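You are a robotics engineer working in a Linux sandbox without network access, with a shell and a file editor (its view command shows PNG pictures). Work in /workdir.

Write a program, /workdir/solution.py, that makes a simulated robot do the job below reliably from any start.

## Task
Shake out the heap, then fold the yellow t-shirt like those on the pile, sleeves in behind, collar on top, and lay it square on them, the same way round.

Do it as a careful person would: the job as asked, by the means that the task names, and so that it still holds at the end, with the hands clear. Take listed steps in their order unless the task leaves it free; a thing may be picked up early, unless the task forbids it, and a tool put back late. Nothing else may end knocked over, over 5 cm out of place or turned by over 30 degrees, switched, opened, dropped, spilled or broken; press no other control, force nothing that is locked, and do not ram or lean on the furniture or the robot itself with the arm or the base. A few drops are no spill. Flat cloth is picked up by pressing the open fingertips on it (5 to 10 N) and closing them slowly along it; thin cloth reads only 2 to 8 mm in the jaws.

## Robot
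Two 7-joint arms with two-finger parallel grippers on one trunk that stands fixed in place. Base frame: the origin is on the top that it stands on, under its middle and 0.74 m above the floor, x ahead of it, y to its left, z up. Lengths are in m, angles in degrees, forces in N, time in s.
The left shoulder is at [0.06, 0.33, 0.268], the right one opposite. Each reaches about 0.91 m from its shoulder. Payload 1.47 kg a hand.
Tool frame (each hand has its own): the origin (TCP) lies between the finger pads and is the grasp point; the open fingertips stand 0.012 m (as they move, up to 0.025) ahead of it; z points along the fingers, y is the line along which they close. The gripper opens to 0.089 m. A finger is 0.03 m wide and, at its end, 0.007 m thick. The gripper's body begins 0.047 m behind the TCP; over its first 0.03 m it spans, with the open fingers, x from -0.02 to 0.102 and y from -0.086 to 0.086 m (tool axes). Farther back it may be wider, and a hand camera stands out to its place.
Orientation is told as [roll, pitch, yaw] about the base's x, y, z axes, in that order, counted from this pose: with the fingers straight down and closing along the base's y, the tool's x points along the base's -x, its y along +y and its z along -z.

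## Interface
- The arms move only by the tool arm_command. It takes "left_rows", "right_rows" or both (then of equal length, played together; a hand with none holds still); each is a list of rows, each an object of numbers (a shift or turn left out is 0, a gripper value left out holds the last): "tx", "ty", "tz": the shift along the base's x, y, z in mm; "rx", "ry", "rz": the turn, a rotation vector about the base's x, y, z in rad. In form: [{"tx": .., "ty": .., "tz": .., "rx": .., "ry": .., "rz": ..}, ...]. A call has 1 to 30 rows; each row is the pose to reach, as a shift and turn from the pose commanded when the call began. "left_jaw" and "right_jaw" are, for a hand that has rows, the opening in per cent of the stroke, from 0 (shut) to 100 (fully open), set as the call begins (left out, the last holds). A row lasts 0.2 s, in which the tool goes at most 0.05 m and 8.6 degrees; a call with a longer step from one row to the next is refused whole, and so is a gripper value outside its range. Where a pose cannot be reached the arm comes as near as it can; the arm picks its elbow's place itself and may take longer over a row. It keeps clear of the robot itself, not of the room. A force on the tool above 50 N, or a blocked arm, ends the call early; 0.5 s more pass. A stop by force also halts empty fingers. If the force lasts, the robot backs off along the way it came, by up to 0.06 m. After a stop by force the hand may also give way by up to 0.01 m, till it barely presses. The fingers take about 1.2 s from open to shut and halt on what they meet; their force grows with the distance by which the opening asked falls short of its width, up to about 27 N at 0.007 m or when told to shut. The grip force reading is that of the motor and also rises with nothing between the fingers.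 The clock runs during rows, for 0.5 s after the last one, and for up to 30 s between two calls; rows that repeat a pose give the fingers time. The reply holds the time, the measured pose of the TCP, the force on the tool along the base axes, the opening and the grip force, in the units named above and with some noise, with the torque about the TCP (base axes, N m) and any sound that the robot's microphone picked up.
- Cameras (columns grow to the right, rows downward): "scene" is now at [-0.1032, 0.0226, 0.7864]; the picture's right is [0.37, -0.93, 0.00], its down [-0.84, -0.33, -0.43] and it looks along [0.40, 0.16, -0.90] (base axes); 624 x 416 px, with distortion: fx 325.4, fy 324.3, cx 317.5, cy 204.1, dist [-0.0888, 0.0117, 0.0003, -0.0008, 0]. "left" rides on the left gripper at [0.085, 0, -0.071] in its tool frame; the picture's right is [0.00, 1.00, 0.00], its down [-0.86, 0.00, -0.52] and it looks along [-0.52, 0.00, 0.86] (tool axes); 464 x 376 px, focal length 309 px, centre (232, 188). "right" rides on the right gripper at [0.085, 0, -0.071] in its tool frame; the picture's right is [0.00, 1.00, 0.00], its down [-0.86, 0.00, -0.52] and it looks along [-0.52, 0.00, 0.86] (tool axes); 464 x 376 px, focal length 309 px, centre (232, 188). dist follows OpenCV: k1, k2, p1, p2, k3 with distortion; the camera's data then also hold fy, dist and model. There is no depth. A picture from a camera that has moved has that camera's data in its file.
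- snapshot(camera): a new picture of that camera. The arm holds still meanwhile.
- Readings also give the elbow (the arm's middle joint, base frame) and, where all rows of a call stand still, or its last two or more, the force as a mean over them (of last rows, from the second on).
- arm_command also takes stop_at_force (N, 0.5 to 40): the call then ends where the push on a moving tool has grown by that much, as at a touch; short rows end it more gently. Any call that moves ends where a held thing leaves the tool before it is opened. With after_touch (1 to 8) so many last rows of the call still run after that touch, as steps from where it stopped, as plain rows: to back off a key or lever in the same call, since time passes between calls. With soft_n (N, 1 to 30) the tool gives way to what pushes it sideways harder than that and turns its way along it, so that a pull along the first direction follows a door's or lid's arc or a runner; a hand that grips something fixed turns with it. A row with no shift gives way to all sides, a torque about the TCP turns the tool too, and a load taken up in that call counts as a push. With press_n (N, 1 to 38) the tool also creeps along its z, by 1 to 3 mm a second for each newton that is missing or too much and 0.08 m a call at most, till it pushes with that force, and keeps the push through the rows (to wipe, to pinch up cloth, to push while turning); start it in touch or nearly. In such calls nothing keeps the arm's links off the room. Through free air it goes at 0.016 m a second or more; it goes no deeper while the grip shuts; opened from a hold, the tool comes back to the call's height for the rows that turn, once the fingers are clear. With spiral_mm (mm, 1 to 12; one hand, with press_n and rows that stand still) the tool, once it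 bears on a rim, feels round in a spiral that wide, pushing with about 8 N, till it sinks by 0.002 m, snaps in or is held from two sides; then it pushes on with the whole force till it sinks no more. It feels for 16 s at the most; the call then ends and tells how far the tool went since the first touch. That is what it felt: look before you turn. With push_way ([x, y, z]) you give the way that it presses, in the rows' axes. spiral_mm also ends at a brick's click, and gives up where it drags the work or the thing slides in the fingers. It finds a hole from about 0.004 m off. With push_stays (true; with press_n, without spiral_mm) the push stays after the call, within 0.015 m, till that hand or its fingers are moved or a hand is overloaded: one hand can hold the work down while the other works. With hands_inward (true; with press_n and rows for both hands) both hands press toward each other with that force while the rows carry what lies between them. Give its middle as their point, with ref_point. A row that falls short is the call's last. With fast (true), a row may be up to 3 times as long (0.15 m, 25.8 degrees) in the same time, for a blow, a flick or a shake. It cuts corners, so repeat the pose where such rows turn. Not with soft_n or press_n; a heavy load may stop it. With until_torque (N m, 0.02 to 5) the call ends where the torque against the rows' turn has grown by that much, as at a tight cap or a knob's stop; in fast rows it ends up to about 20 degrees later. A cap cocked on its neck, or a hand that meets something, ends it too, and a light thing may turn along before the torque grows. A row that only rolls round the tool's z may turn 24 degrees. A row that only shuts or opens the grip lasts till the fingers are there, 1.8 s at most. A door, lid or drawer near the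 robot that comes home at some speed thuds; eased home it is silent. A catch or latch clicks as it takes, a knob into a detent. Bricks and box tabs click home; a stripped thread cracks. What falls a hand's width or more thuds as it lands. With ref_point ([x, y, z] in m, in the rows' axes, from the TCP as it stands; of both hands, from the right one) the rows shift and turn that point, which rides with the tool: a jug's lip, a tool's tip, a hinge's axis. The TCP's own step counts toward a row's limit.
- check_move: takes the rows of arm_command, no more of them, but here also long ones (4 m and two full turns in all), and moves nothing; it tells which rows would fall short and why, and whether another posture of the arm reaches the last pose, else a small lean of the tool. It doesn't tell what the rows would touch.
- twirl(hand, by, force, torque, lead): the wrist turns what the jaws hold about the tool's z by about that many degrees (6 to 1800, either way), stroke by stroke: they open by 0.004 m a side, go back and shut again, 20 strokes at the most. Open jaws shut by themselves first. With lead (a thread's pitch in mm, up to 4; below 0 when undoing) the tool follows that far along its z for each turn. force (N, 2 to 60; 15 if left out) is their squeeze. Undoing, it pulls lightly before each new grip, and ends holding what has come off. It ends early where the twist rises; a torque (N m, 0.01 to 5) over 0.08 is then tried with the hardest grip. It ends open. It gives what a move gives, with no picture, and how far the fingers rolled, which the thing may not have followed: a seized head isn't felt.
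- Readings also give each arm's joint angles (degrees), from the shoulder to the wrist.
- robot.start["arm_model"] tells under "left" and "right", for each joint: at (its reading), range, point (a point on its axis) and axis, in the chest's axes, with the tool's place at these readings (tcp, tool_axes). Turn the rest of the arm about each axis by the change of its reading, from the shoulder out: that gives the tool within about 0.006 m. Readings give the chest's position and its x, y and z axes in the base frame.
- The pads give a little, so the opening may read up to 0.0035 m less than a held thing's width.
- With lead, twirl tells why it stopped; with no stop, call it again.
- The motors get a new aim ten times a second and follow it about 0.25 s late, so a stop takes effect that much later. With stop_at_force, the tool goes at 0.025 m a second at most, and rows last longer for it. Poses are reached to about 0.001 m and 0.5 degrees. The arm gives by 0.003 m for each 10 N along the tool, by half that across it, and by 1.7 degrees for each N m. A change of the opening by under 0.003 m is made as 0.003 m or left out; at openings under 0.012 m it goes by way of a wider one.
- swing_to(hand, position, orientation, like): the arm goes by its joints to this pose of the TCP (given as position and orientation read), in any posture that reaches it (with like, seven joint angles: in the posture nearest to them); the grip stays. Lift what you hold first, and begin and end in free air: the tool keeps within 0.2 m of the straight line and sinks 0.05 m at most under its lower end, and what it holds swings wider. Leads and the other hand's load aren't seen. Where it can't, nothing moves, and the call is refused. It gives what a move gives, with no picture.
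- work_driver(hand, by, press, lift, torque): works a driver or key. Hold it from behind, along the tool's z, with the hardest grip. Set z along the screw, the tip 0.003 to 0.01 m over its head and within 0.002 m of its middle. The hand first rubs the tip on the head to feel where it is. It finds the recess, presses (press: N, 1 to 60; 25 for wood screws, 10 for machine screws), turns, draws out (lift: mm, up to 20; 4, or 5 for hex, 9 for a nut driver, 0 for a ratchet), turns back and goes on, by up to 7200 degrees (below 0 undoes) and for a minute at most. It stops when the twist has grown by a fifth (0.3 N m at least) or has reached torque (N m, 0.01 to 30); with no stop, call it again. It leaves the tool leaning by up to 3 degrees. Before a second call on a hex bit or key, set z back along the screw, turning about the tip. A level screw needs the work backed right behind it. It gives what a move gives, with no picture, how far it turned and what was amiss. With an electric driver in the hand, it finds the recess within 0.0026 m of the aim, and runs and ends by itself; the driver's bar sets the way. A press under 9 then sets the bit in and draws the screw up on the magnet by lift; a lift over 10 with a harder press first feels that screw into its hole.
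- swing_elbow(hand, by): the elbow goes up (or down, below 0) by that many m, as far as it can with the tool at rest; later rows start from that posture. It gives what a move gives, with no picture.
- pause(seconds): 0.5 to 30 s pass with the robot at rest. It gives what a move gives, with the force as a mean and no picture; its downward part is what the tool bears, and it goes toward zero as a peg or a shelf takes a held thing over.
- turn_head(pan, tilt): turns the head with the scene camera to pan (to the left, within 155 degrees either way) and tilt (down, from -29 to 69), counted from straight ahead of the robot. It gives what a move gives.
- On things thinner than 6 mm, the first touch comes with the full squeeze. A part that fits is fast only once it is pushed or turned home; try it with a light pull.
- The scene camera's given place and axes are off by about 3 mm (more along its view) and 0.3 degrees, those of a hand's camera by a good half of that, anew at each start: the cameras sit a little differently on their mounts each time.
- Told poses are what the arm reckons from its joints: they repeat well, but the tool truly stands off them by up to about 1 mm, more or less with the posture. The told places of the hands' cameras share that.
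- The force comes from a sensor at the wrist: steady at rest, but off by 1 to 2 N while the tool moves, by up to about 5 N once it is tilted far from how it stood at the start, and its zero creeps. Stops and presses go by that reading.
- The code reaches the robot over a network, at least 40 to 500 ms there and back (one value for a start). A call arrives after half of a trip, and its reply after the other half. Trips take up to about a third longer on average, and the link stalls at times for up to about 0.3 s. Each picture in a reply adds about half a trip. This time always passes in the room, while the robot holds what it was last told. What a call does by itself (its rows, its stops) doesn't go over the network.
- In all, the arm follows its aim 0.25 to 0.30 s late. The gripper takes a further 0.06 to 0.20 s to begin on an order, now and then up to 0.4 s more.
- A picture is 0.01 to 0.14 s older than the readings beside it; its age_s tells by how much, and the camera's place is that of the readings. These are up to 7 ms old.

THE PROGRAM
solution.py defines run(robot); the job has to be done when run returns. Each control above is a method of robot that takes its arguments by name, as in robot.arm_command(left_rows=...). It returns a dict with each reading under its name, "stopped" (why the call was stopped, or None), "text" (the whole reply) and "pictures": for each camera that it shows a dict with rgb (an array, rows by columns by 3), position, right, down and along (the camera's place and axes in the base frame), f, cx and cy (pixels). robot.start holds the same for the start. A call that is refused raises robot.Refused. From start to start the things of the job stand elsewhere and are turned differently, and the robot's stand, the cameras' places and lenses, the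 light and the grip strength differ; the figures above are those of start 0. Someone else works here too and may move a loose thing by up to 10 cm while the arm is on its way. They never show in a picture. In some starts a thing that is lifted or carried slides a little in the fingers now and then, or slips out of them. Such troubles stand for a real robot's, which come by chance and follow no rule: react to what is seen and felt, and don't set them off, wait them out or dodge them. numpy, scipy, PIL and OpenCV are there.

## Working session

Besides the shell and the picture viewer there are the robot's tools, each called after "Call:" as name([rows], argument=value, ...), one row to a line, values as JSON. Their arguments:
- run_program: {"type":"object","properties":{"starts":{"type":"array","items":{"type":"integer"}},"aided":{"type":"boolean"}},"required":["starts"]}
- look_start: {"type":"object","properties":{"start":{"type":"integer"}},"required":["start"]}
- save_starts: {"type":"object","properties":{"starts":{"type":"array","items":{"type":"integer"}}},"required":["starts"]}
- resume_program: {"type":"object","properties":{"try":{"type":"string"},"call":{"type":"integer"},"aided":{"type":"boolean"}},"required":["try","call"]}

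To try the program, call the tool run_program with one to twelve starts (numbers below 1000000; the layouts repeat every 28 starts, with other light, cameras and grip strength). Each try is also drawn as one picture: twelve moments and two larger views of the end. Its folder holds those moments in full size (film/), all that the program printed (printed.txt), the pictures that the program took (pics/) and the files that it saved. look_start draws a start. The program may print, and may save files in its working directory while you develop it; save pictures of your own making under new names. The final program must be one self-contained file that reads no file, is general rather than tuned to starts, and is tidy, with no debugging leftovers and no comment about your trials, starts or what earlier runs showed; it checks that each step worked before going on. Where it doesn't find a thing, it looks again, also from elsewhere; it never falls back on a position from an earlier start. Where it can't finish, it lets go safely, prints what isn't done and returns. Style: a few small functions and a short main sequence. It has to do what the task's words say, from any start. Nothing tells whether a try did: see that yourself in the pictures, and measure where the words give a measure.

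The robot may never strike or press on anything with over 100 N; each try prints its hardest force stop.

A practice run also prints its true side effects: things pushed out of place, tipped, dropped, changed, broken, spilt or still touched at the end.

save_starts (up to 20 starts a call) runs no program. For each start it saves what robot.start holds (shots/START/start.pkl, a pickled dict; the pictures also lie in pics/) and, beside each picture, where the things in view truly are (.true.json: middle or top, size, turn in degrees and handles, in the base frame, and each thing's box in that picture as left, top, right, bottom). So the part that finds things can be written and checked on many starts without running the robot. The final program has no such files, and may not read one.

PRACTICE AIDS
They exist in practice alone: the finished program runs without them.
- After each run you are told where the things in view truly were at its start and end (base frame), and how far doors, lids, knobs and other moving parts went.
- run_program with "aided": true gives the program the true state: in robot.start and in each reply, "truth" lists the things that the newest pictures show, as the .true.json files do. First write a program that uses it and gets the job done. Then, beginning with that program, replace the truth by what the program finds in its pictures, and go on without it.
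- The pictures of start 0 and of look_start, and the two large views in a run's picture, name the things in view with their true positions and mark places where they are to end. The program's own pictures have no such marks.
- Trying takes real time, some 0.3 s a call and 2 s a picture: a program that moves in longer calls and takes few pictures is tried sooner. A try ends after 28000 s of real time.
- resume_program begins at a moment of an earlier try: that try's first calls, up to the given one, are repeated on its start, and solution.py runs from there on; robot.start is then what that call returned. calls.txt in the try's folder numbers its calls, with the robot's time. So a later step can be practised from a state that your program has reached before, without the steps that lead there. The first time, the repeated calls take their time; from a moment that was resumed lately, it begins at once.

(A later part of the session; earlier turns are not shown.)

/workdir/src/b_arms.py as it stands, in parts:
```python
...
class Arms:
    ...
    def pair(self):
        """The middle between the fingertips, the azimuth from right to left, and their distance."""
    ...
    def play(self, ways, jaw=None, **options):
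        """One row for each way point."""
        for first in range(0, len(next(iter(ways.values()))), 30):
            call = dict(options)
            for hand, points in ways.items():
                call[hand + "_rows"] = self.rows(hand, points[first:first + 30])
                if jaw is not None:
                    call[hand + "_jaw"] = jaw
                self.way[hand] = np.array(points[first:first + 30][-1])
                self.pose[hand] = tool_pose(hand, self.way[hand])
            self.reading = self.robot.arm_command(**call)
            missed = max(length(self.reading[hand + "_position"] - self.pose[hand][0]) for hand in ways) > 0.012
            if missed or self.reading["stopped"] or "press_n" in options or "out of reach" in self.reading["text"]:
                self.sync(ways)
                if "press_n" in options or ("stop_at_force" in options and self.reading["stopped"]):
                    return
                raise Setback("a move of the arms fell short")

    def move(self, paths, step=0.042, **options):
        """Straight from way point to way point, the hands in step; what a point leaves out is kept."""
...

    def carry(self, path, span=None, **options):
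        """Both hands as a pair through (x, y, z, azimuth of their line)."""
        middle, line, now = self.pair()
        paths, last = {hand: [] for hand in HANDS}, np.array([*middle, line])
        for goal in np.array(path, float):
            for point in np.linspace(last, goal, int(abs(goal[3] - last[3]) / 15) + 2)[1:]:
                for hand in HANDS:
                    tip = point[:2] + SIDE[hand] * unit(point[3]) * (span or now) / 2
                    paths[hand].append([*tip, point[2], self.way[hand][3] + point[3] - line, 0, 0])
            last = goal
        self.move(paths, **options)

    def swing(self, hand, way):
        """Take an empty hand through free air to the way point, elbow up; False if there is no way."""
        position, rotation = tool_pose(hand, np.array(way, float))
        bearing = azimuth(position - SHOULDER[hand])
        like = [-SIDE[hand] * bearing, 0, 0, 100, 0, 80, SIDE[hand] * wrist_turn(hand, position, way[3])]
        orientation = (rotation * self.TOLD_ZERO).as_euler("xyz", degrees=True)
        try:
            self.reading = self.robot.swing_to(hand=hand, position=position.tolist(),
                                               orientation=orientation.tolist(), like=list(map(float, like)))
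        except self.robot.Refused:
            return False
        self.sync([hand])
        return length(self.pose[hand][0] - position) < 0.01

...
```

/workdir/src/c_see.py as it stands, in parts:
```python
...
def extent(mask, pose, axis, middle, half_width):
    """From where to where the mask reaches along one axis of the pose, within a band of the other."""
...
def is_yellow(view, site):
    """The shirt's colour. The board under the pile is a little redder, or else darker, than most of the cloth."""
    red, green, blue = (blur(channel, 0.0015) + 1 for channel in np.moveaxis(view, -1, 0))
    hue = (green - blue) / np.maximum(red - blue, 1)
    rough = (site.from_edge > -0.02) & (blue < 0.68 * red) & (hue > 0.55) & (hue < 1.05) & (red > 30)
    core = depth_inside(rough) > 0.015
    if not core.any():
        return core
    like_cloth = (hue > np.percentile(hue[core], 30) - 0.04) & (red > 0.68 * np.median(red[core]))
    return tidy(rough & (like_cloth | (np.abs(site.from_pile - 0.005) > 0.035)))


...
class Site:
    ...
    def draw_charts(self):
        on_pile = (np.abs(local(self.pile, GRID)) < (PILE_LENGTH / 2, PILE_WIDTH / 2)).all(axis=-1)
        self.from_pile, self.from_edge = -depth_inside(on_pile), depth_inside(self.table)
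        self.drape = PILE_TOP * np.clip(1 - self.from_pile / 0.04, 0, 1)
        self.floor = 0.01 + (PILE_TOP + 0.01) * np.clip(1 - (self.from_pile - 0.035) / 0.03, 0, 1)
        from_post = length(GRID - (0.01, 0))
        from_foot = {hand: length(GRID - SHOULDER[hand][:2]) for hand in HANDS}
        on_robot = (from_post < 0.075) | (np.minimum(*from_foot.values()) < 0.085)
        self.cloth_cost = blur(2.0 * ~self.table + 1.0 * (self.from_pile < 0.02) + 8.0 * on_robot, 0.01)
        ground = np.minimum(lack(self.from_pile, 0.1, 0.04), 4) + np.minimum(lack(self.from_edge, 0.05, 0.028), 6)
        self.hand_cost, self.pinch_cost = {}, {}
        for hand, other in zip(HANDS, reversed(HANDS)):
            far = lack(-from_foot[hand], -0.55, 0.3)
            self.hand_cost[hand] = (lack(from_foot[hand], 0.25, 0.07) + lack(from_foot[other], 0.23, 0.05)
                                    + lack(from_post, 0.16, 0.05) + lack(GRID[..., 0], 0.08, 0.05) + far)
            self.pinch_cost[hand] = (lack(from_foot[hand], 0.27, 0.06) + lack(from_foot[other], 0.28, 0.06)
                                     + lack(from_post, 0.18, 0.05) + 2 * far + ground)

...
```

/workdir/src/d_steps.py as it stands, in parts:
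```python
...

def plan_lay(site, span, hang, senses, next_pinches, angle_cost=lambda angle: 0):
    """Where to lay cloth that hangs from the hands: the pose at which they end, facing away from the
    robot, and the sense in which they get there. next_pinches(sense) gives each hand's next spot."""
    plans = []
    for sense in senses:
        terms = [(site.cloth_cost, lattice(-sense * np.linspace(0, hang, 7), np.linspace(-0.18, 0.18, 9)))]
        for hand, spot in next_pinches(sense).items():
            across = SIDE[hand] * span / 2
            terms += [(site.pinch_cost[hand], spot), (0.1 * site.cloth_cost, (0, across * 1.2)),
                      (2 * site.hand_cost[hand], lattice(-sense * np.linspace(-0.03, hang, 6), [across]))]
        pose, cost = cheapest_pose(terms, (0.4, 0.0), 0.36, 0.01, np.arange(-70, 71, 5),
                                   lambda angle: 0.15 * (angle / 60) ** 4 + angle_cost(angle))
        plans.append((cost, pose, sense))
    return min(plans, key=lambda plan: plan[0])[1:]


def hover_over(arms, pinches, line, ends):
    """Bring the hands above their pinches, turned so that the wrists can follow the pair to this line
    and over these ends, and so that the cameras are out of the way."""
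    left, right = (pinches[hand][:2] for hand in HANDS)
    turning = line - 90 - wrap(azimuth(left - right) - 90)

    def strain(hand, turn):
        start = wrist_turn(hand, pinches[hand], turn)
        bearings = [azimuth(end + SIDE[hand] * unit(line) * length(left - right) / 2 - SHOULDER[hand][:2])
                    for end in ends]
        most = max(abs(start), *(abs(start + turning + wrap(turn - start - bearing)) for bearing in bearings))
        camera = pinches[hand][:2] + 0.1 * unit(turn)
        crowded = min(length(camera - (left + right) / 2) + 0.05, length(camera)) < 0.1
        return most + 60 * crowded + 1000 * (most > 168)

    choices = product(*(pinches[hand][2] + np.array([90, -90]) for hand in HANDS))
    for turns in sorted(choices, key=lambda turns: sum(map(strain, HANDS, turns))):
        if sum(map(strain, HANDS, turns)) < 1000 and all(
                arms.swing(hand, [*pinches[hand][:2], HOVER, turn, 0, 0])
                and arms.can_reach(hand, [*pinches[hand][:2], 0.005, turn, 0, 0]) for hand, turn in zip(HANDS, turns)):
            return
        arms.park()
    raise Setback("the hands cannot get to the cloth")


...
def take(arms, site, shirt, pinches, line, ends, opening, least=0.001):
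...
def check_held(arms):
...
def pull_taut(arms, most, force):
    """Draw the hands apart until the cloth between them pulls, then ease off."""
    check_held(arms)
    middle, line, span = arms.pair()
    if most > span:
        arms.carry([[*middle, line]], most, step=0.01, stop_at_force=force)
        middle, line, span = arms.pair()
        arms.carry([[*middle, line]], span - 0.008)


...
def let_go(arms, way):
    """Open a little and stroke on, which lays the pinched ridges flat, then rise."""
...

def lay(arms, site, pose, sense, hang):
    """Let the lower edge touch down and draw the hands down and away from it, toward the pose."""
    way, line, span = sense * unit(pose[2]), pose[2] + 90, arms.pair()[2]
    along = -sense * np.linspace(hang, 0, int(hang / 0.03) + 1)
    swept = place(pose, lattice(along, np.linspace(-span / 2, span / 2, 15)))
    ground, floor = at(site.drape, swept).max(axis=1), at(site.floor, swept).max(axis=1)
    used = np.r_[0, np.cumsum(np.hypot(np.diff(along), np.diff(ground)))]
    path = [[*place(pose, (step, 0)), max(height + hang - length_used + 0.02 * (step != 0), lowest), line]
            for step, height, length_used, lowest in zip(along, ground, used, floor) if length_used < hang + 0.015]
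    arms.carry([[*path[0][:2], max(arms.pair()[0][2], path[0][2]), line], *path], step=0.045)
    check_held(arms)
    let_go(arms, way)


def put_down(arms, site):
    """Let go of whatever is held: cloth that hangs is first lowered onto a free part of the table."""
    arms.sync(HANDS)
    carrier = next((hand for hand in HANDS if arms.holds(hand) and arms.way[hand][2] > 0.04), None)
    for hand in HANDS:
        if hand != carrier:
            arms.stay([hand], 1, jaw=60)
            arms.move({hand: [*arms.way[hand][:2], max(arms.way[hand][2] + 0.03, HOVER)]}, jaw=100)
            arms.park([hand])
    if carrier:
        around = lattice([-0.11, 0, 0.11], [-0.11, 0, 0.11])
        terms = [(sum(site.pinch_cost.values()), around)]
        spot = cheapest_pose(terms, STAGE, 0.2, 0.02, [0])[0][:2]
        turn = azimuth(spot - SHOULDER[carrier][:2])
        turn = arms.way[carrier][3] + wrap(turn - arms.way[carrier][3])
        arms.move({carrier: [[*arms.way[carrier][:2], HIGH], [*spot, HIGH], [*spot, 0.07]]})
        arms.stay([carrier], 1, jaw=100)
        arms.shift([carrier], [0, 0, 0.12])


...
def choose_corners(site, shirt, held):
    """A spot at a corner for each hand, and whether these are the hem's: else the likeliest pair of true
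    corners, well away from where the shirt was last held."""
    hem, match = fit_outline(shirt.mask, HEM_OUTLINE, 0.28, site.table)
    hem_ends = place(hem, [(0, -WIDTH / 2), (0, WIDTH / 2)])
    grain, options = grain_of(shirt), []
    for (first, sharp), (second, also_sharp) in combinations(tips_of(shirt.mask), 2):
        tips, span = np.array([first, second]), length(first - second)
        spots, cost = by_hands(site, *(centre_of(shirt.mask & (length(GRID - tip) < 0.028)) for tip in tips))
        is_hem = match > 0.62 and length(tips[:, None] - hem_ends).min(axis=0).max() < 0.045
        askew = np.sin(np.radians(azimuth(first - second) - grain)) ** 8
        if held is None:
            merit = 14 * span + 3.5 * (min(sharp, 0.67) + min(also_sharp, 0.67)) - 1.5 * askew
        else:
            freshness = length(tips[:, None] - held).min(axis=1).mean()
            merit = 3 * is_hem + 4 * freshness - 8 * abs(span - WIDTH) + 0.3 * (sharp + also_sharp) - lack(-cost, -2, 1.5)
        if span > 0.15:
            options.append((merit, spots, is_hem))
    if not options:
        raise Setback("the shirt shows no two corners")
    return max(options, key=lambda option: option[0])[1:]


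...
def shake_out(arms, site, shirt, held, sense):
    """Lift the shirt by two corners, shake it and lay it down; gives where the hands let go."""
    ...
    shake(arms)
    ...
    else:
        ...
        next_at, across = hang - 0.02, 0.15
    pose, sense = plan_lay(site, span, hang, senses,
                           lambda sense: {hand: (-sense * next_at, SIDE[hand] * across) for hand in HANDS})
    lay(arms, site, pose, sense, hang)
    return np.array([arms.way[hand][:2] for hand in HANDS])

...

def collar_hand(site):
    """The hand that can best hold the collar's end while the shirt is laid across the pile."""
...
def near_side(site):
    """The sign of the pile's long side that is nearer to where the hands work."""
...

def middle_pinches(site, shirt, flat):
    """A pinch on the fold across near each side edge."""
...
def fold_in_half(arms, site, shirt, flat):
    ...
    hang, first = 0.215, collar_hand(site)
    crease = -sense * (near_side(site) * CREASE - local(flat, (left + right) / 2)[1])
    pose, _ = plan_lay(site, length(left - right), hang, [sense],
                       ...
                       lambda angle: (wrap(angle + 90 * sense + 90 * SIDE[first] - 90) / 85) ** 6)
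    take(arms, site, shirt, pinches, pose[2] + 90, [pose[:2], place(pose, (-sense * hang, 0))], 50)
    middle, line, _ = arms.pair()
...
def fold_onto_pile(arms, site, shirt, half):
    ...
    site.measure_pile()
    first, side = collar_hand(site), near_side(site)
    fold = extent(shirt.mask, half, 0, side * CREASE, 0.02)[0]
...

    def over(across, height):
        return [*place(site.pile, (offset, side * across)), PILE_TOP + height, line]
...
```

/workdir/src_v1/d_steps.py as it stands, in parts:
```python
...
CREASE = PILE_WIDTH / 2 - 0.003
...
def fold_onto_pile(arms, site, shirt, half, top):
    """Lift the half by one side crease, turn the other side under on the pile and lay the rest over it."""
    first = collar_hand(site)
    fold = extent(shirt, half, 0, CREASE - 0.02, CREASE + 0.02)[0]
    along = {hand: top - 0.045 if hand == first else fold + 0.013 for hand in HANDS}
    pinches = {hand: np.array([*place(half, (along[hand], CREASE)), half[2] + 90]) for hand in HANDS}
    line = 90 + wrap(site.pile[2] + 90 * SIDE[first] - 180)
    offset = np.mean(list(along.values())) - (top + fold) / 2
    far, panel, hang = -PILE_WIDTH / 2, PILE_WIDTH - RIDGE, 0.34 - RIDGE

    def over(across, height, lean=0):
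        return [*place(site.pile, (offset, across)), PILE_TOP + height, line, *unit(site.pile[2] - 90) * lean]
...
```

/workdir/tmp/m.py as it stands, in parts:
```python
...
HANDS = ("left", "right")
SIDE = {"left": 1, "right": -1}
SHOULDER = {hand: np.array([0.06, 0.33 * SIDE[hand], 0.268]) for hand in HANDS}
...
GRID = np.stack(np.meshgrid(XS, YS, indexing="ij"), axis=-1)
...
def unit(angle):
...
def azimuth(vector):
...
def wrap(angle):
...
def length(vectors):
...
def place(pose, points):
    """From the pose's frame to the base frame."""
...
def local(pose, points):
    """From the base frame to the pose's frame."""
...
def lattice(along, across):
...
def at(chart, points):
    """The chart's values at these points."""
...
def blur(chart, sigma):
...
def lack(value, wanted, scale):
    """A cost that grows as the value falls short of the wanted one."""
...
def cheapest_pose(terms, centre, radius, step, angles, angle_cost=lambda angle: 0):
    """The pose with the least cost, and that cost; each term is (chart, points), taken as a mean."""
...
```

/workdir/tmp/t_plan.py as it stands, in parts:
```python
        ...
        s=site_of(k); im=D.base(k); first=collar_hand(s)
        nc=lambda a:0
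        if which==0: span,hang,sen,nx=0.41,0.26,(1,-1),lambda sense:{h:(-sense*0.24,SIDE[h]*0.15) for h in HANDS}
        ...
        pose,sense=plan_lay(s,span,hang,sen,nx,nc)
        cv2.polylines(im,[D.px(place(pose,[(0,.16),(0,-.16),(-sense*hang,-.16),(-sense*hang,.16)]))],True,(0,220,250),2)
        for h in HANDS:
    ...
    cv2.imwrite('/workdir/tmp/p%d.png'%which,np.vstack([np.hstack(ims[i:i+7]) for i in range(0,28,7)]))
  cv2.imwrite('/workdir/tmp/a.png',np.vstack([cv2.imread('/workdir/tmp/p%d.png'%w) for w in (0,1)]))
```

View /workdir/tmp/a.png

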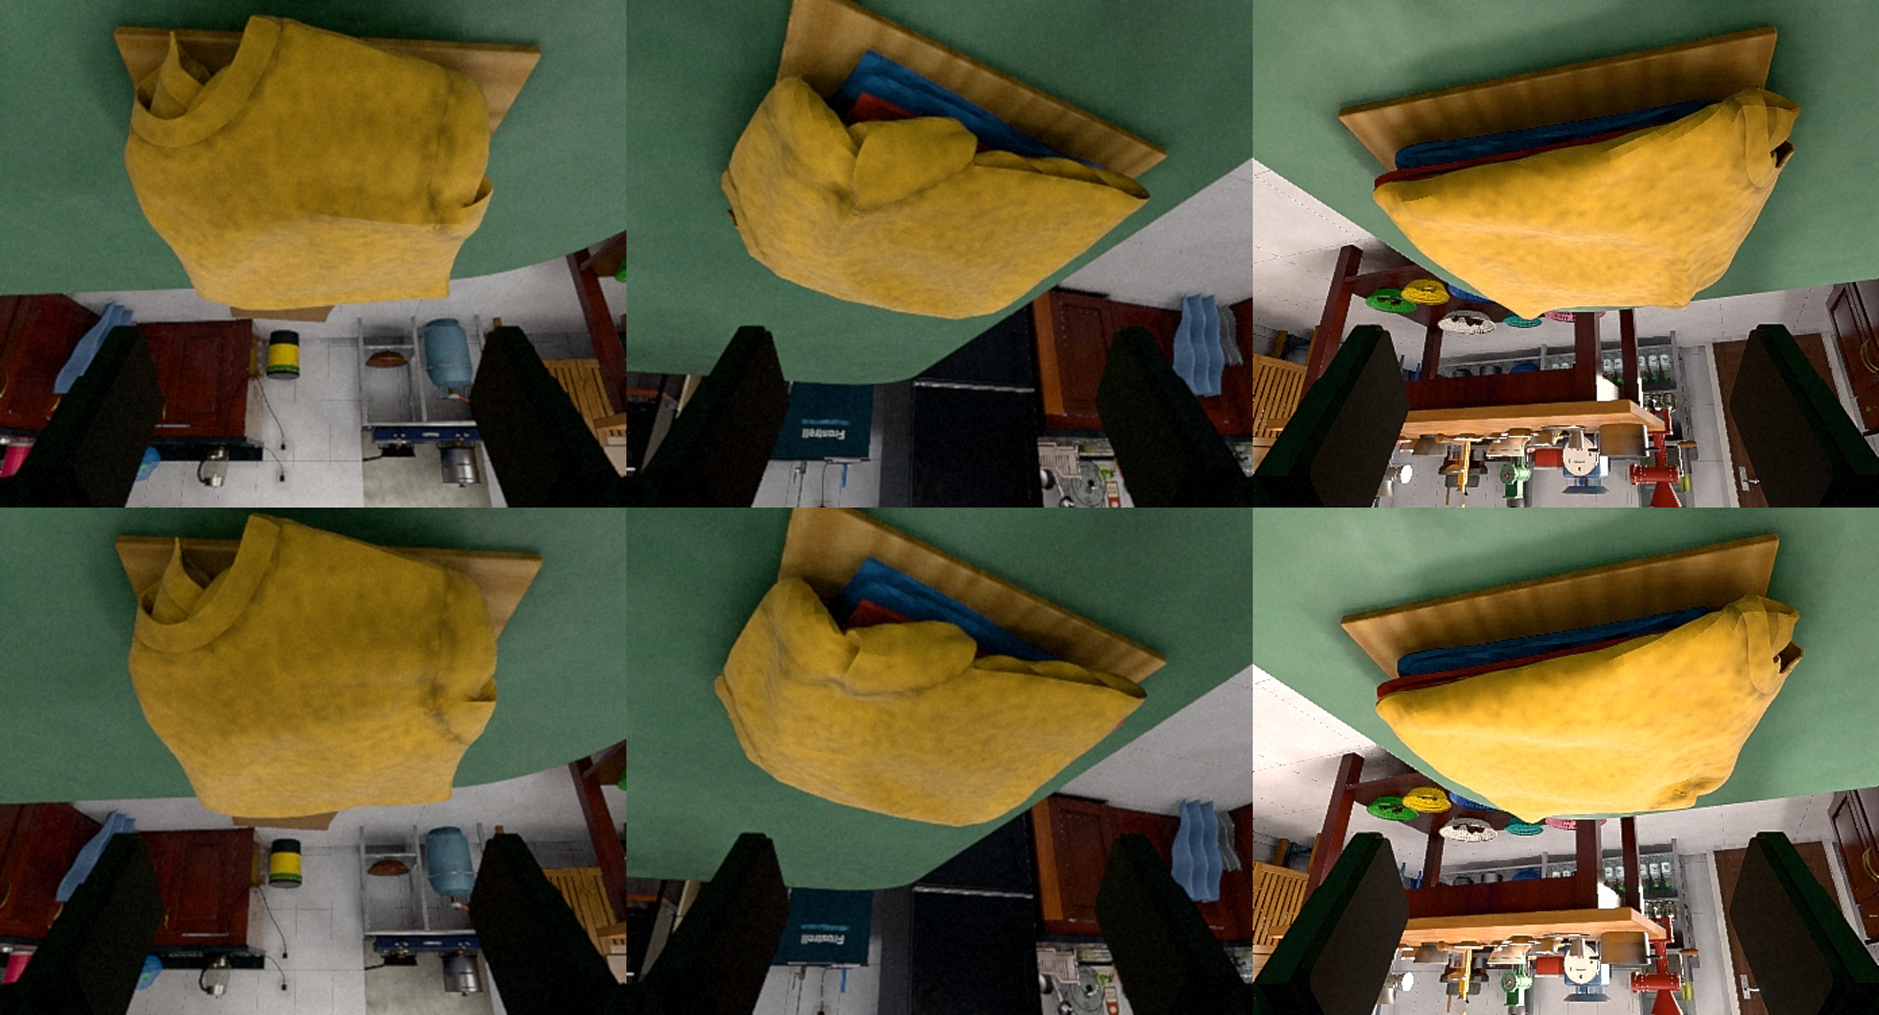

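```bash
cd /workdir && python3 - <<'EOF'
p='src/b_arms.py'; s=open(p).read()
a=s.index('    def carry('); b=s.index('    def swing(')
s=s[:a]+'''    def carry(self, path, **options):
        """Both hands as a pair through (x, y, z, azimuth of their line, span, rise toward the left hand);
        they lean where that keeps the wrists apart."""
        middle, start_line, span = self.pair()
        paths, last = {hand: [] for hand in HANDS}, np.array([*middle, start_line, span, 0])
        for goal in path:
            goal = np.array([*goal, *last[len(goal):]])
            for x, y, z, line, span, rise in np.linspace(last, goal, int(abs(goal[3] - last[3]) / 15) + 2)[1:]:
                leftward = unit(azimuth((x, y)) + 90)
                apart = max(0.185 - span, 0) * unit(line) + max(0.05 - span * unit(line) @ leftward, 0) * leftward
                for hand, side in SIDE.items():
                    tip = np.array([x, y, z]) + side * np.array([*span * unit(line), rise]) / 2
                    paths[hand].append([*tip, self.way[hand][3] + line - start_line, *-side * 130 * apart])
            last = goal
        self.move(paths, **options)

'''+s[b:]
s=s.replace(''' or "press_n" in options or "out of reach" in self.reading["text"]:''',''' or "press_n" in options:''')
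open(p,'w').write(s)

p='src/c_see.py'; s=open(p).read()
s=s.replace("(np.abs(site.from_pile - 0.005) > 0.035)","(np.abs(site.from_pile) > 0.032)")
s=s.replace('''        self.cloth_cost = blur(2.0 * ~self.table + 1.0 * (self.from_pile < 0.02) + 8.0 * on_robot, 0.01)
''','''        self.cloth_cost = blur(2.0 * ~self.table + 2.0 * (self.from_pile < 0.02) + 8.0 * on_robot, 0.01)
''')
s=s.replace('''(lack(from_foot[hand], 0.25, 0.07) + lack(from_foot[other], 0.23, 0.05)
                                    + lack(from_post, 0.16, 0.05) + lack(GRID[..., 0], 0.08, 0.05) + far)''','''(lack(from_foot[hand], 0.2, 0.05) + lack(from_foot[other], 0.23, 0.05)
                                    + lack(from_post, 0.16, 0.05) + lack(GRID[..., 0], 0.08, 0.05) + far)''')
s=s.replace("lack(from_foot[hand], 0.27, 0.06)","lack(from_foot[hand], 0.25, 0.04)")
open(p,'w').write(s)

p='src/d_steps.py'; s=open(p).read()
a=s.index('def plan_lay('); b=s.index('def hover_over(')
s=s[:a]+'''def plan_lay(site, span, hang, options, care=1, angle_cost=lambda angle: 0):
    """Where to lay cloth that hangs from the hands: the pose at which they end, facing away from the robot,
    and the sense in which they get there. Each option is a sense and the spots that are to be pinched next."""
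    plans = []
    for sense, next_spots in options:
        terms = [(care * site.cloth_cost, lattice(-sense * np.linspace(0, hang, 7), np.linspace(-0.17, 0.17, 9)))]
        for hand, spot in zip(HANDS, next_spots):
            across = SIDE[hand] * span / 2
            terms += [(site.pinch_cost[hand], spot), (0.1 * care * site.cloth_cost, (0, across * 1.2)),
                      (2 * site.hand_cost[hand], lattice(-sense * np.linspace(-0.03, hang, 6), [across]))]
        pose, cost = cheapest_pose(terms, (0.4, 0.0), 0.36, 0.01, np.arange(-70, 71, 5),
                                   lambda angle: 0.15 * (angle / 60) ** 4 + angle_cost(angle))
        plans.append((cost, pose, sense))
    return min(plans, key=lambda plan: plan[0])[1:]


'''+s[b:]
s=s.replace("arms.carry([[*middle, line]], most, step=0.01","arms.carry([[*middle, line, most]], step=0.01").replace("arms.carry([[*middle, line]], span - 0.008)","arms.carry([[*middle, line, span - 0.008]])")
a=s.index('def lay('); b=s.index('def put_down(')
s=s[:a]+'''def lay(arms, site, pose, sense, hang):
    """Let the lower edge touch down and draw the hands down and away from it, toward the pose.
    Each hand keeps clear of what lies under its half of the cloth."""
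    middle, _, span = arms.pair()
    along = -sense * np.linspace(hang, 0, int(hang / 0.005))
    swept = place(pose, lattice(along, np.linspace(span / 2, -span / 2, 16))).reshape(len(along), 2, 8, 2)
    ground, floor = (at(chart, swept).max(axis=2) for chart in (site.drape, site.floor))
    hanging = hang - np.r_[0, np.cumsum(np.hypot(np.diff(along), np.diff(ground.mean(axis=1))))]
    path = []
    for index in np.flatnonzero(hanging > -0.004)[::-6][::-1]:
        left, right = np.maximum(ground[index] + hanging[index] + min(hanging[index], 0.02), floor[index])
        path.append([*place(pose, (along[index], 0)), (left + right) / 2, pose[2] + 90,
                     span - 0.2 * abs(left - right), left - right])
    arms.carry([[*path[0][:2], max(middle[2], path[0][2]), pose[2] + 90], *path], step=0.045)
    check_held(arms)
    let_go(arms, sense * unit(pose[2]))


'''+s[b:]
s=s.replace("        if span > 0.15:\n","        if length(spots[\"left\"] - spots[\"right\"]) > 0.174:\n")
s=s.replace('''    pose, sense = plan_lay(site, span, hang, senses,
                           lambda sense: {hand: (-sense * next_at, SIDE[hand] * across) for hand in HANDS})
''','''    options = [(sense, [(-sense * next_at, across), (-sense * next_at, -across)]) for sense in senses]
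    pose, sense = plan_lay(site, span, hang, options)
''')
a=s.index('def collar_hand('); b=s.index('def middle_pinches(')
s=s[:a]+'''def reach_over_pile(site, first, across):
    """How far the arms reach to lay a crease there, the first hand holding the collar's end."""
    return max(length(place(site.pile, (0.085 if hand == first else -0.1, across)) - SHOULDER[hand][:2])
               for hand in HANDS)


def collar_hand(site):
    """The hand that can best hold the collar's end while the shirt is laid across the pile."""
    def cost(hand):
        reach = max(reach_over_pile(site, hand, across) for across in (-CREASE, CREASE))
        return (wrap(site.pile[2] - 180 + 90 * SIDE[hand]) / 100) ** 4 + lack(-reach, -0.7, 0.14)
    return min(HANDS, key=cost)


def crease_sides(site):
    """The long sides of the pile on which the hands may end: the nearer one, and the other if it is in easy reach."""
    reach = {side: reach_over_pile(site, collar_hand(site), side * CREASE) for side in (-1, 1)}
    return [side for side in reach if reach[side] < 0.7 or reach[side] <= reach[-side]]


def crease_spots(side, first, fold=0):
    """Where each hand holds a side crease of the shirt folded in half."""
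    return np.array([(fold + (0.185 if hand == first else 0.012), side * CREASE) for hand in HANDS])


'''+s[b:]
a=s.index("    crease = -sense *"); b=s.index("    take(arms, site, shirt, pinches, pose[2] + 90")
s=s[:a]+'''    held_at = (0.03, local(flat, (left + right) / 2)[1])
    options = [(sense, -sense * (crease_spots(side, first) - held_at)) for side in crease_sides(site)]
    pose, _ = plan_lay(site, length(left - right), hang, options, 3,
                       lambda angle: (wrap(angle + 90 * sense + 90 * SIDE[first] - 90) / 85) ** 6)
'''+s[b:]
a=s.index("    first, side = collar_hand(site), near_side(site)"); b=s.index("    def over(")
s=s[:a]+'''    first = collar_hand(site)
    side = min(crease_sides(site), key=lambda side: reach_over_pile(site, first, side * CREASE) + sum(
        at(site.pinch_cost[hand], spot) for hand, spot in zip(HANDS, place(half, crease_spots(side, first)))))
    spots = crease_spots(side, first, extent(shirt.mask, half, 0, side * CREASE, 0.02)[0])
    pinches = {hand: np.array([*place(half, spot), half[2] + 90]) for hand, spot in zip(HANDS, spots)}
    line = 90 + wrap(site.pile[2] + 90 * SIDE[first] - 180)
    offset = spots[:, 0].mean() - extent(shirt.mask, half, 0, 0, CREASE)[1] / 2 + 0.013

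'''+s[b:]
open(p,'w').write(s)

p='tmp/t_plan.py'; s=open(p).read()
a=s.index("        nc=lambda a:0"); b=s.index("        cv2.polylines")
s=s[:a]+'''        nc=lambda a:0; care=1
        if which==0: span,hang,opts=0.41,0.26,[(e,[(-e*0.24,0.15),(-e*0.24,-0.15)]) for e in (1,-1)]
        if which==1: span,hang,opts=0.27,0.40,[(1,[(-0.165,0.125),(-0.165,-0.125)])]
        if which==2: span,hang,care,opts,nc=0.27,0.215,3,[(1,-(crease_spots(e,first)-(0.03,0))) for e in crease_sides(s)],lambda angle:(wrap(angle+90+90*SIDE[first]-90)/85)**6
        pose,sense=plan_lay(s,span,hang,opts,care,nc)
        nxt=min([o[1] for o in opts if o[0]==sense],key=lambda o:sum(at(s.pinch_cost[h],place(pose,q)) for h,q in zip(HANDS,o))); nx=lambda e:dict(zip(HANDS,nxt))
'''+s[b:]
s=s.replace("for w in (0,1)","for w in (1,2)")
open(p,'w').write(s)
EOF
bash tmp/build.sh dev; python3 tmp/t_plan.py
```

```text
924 solution.py
```

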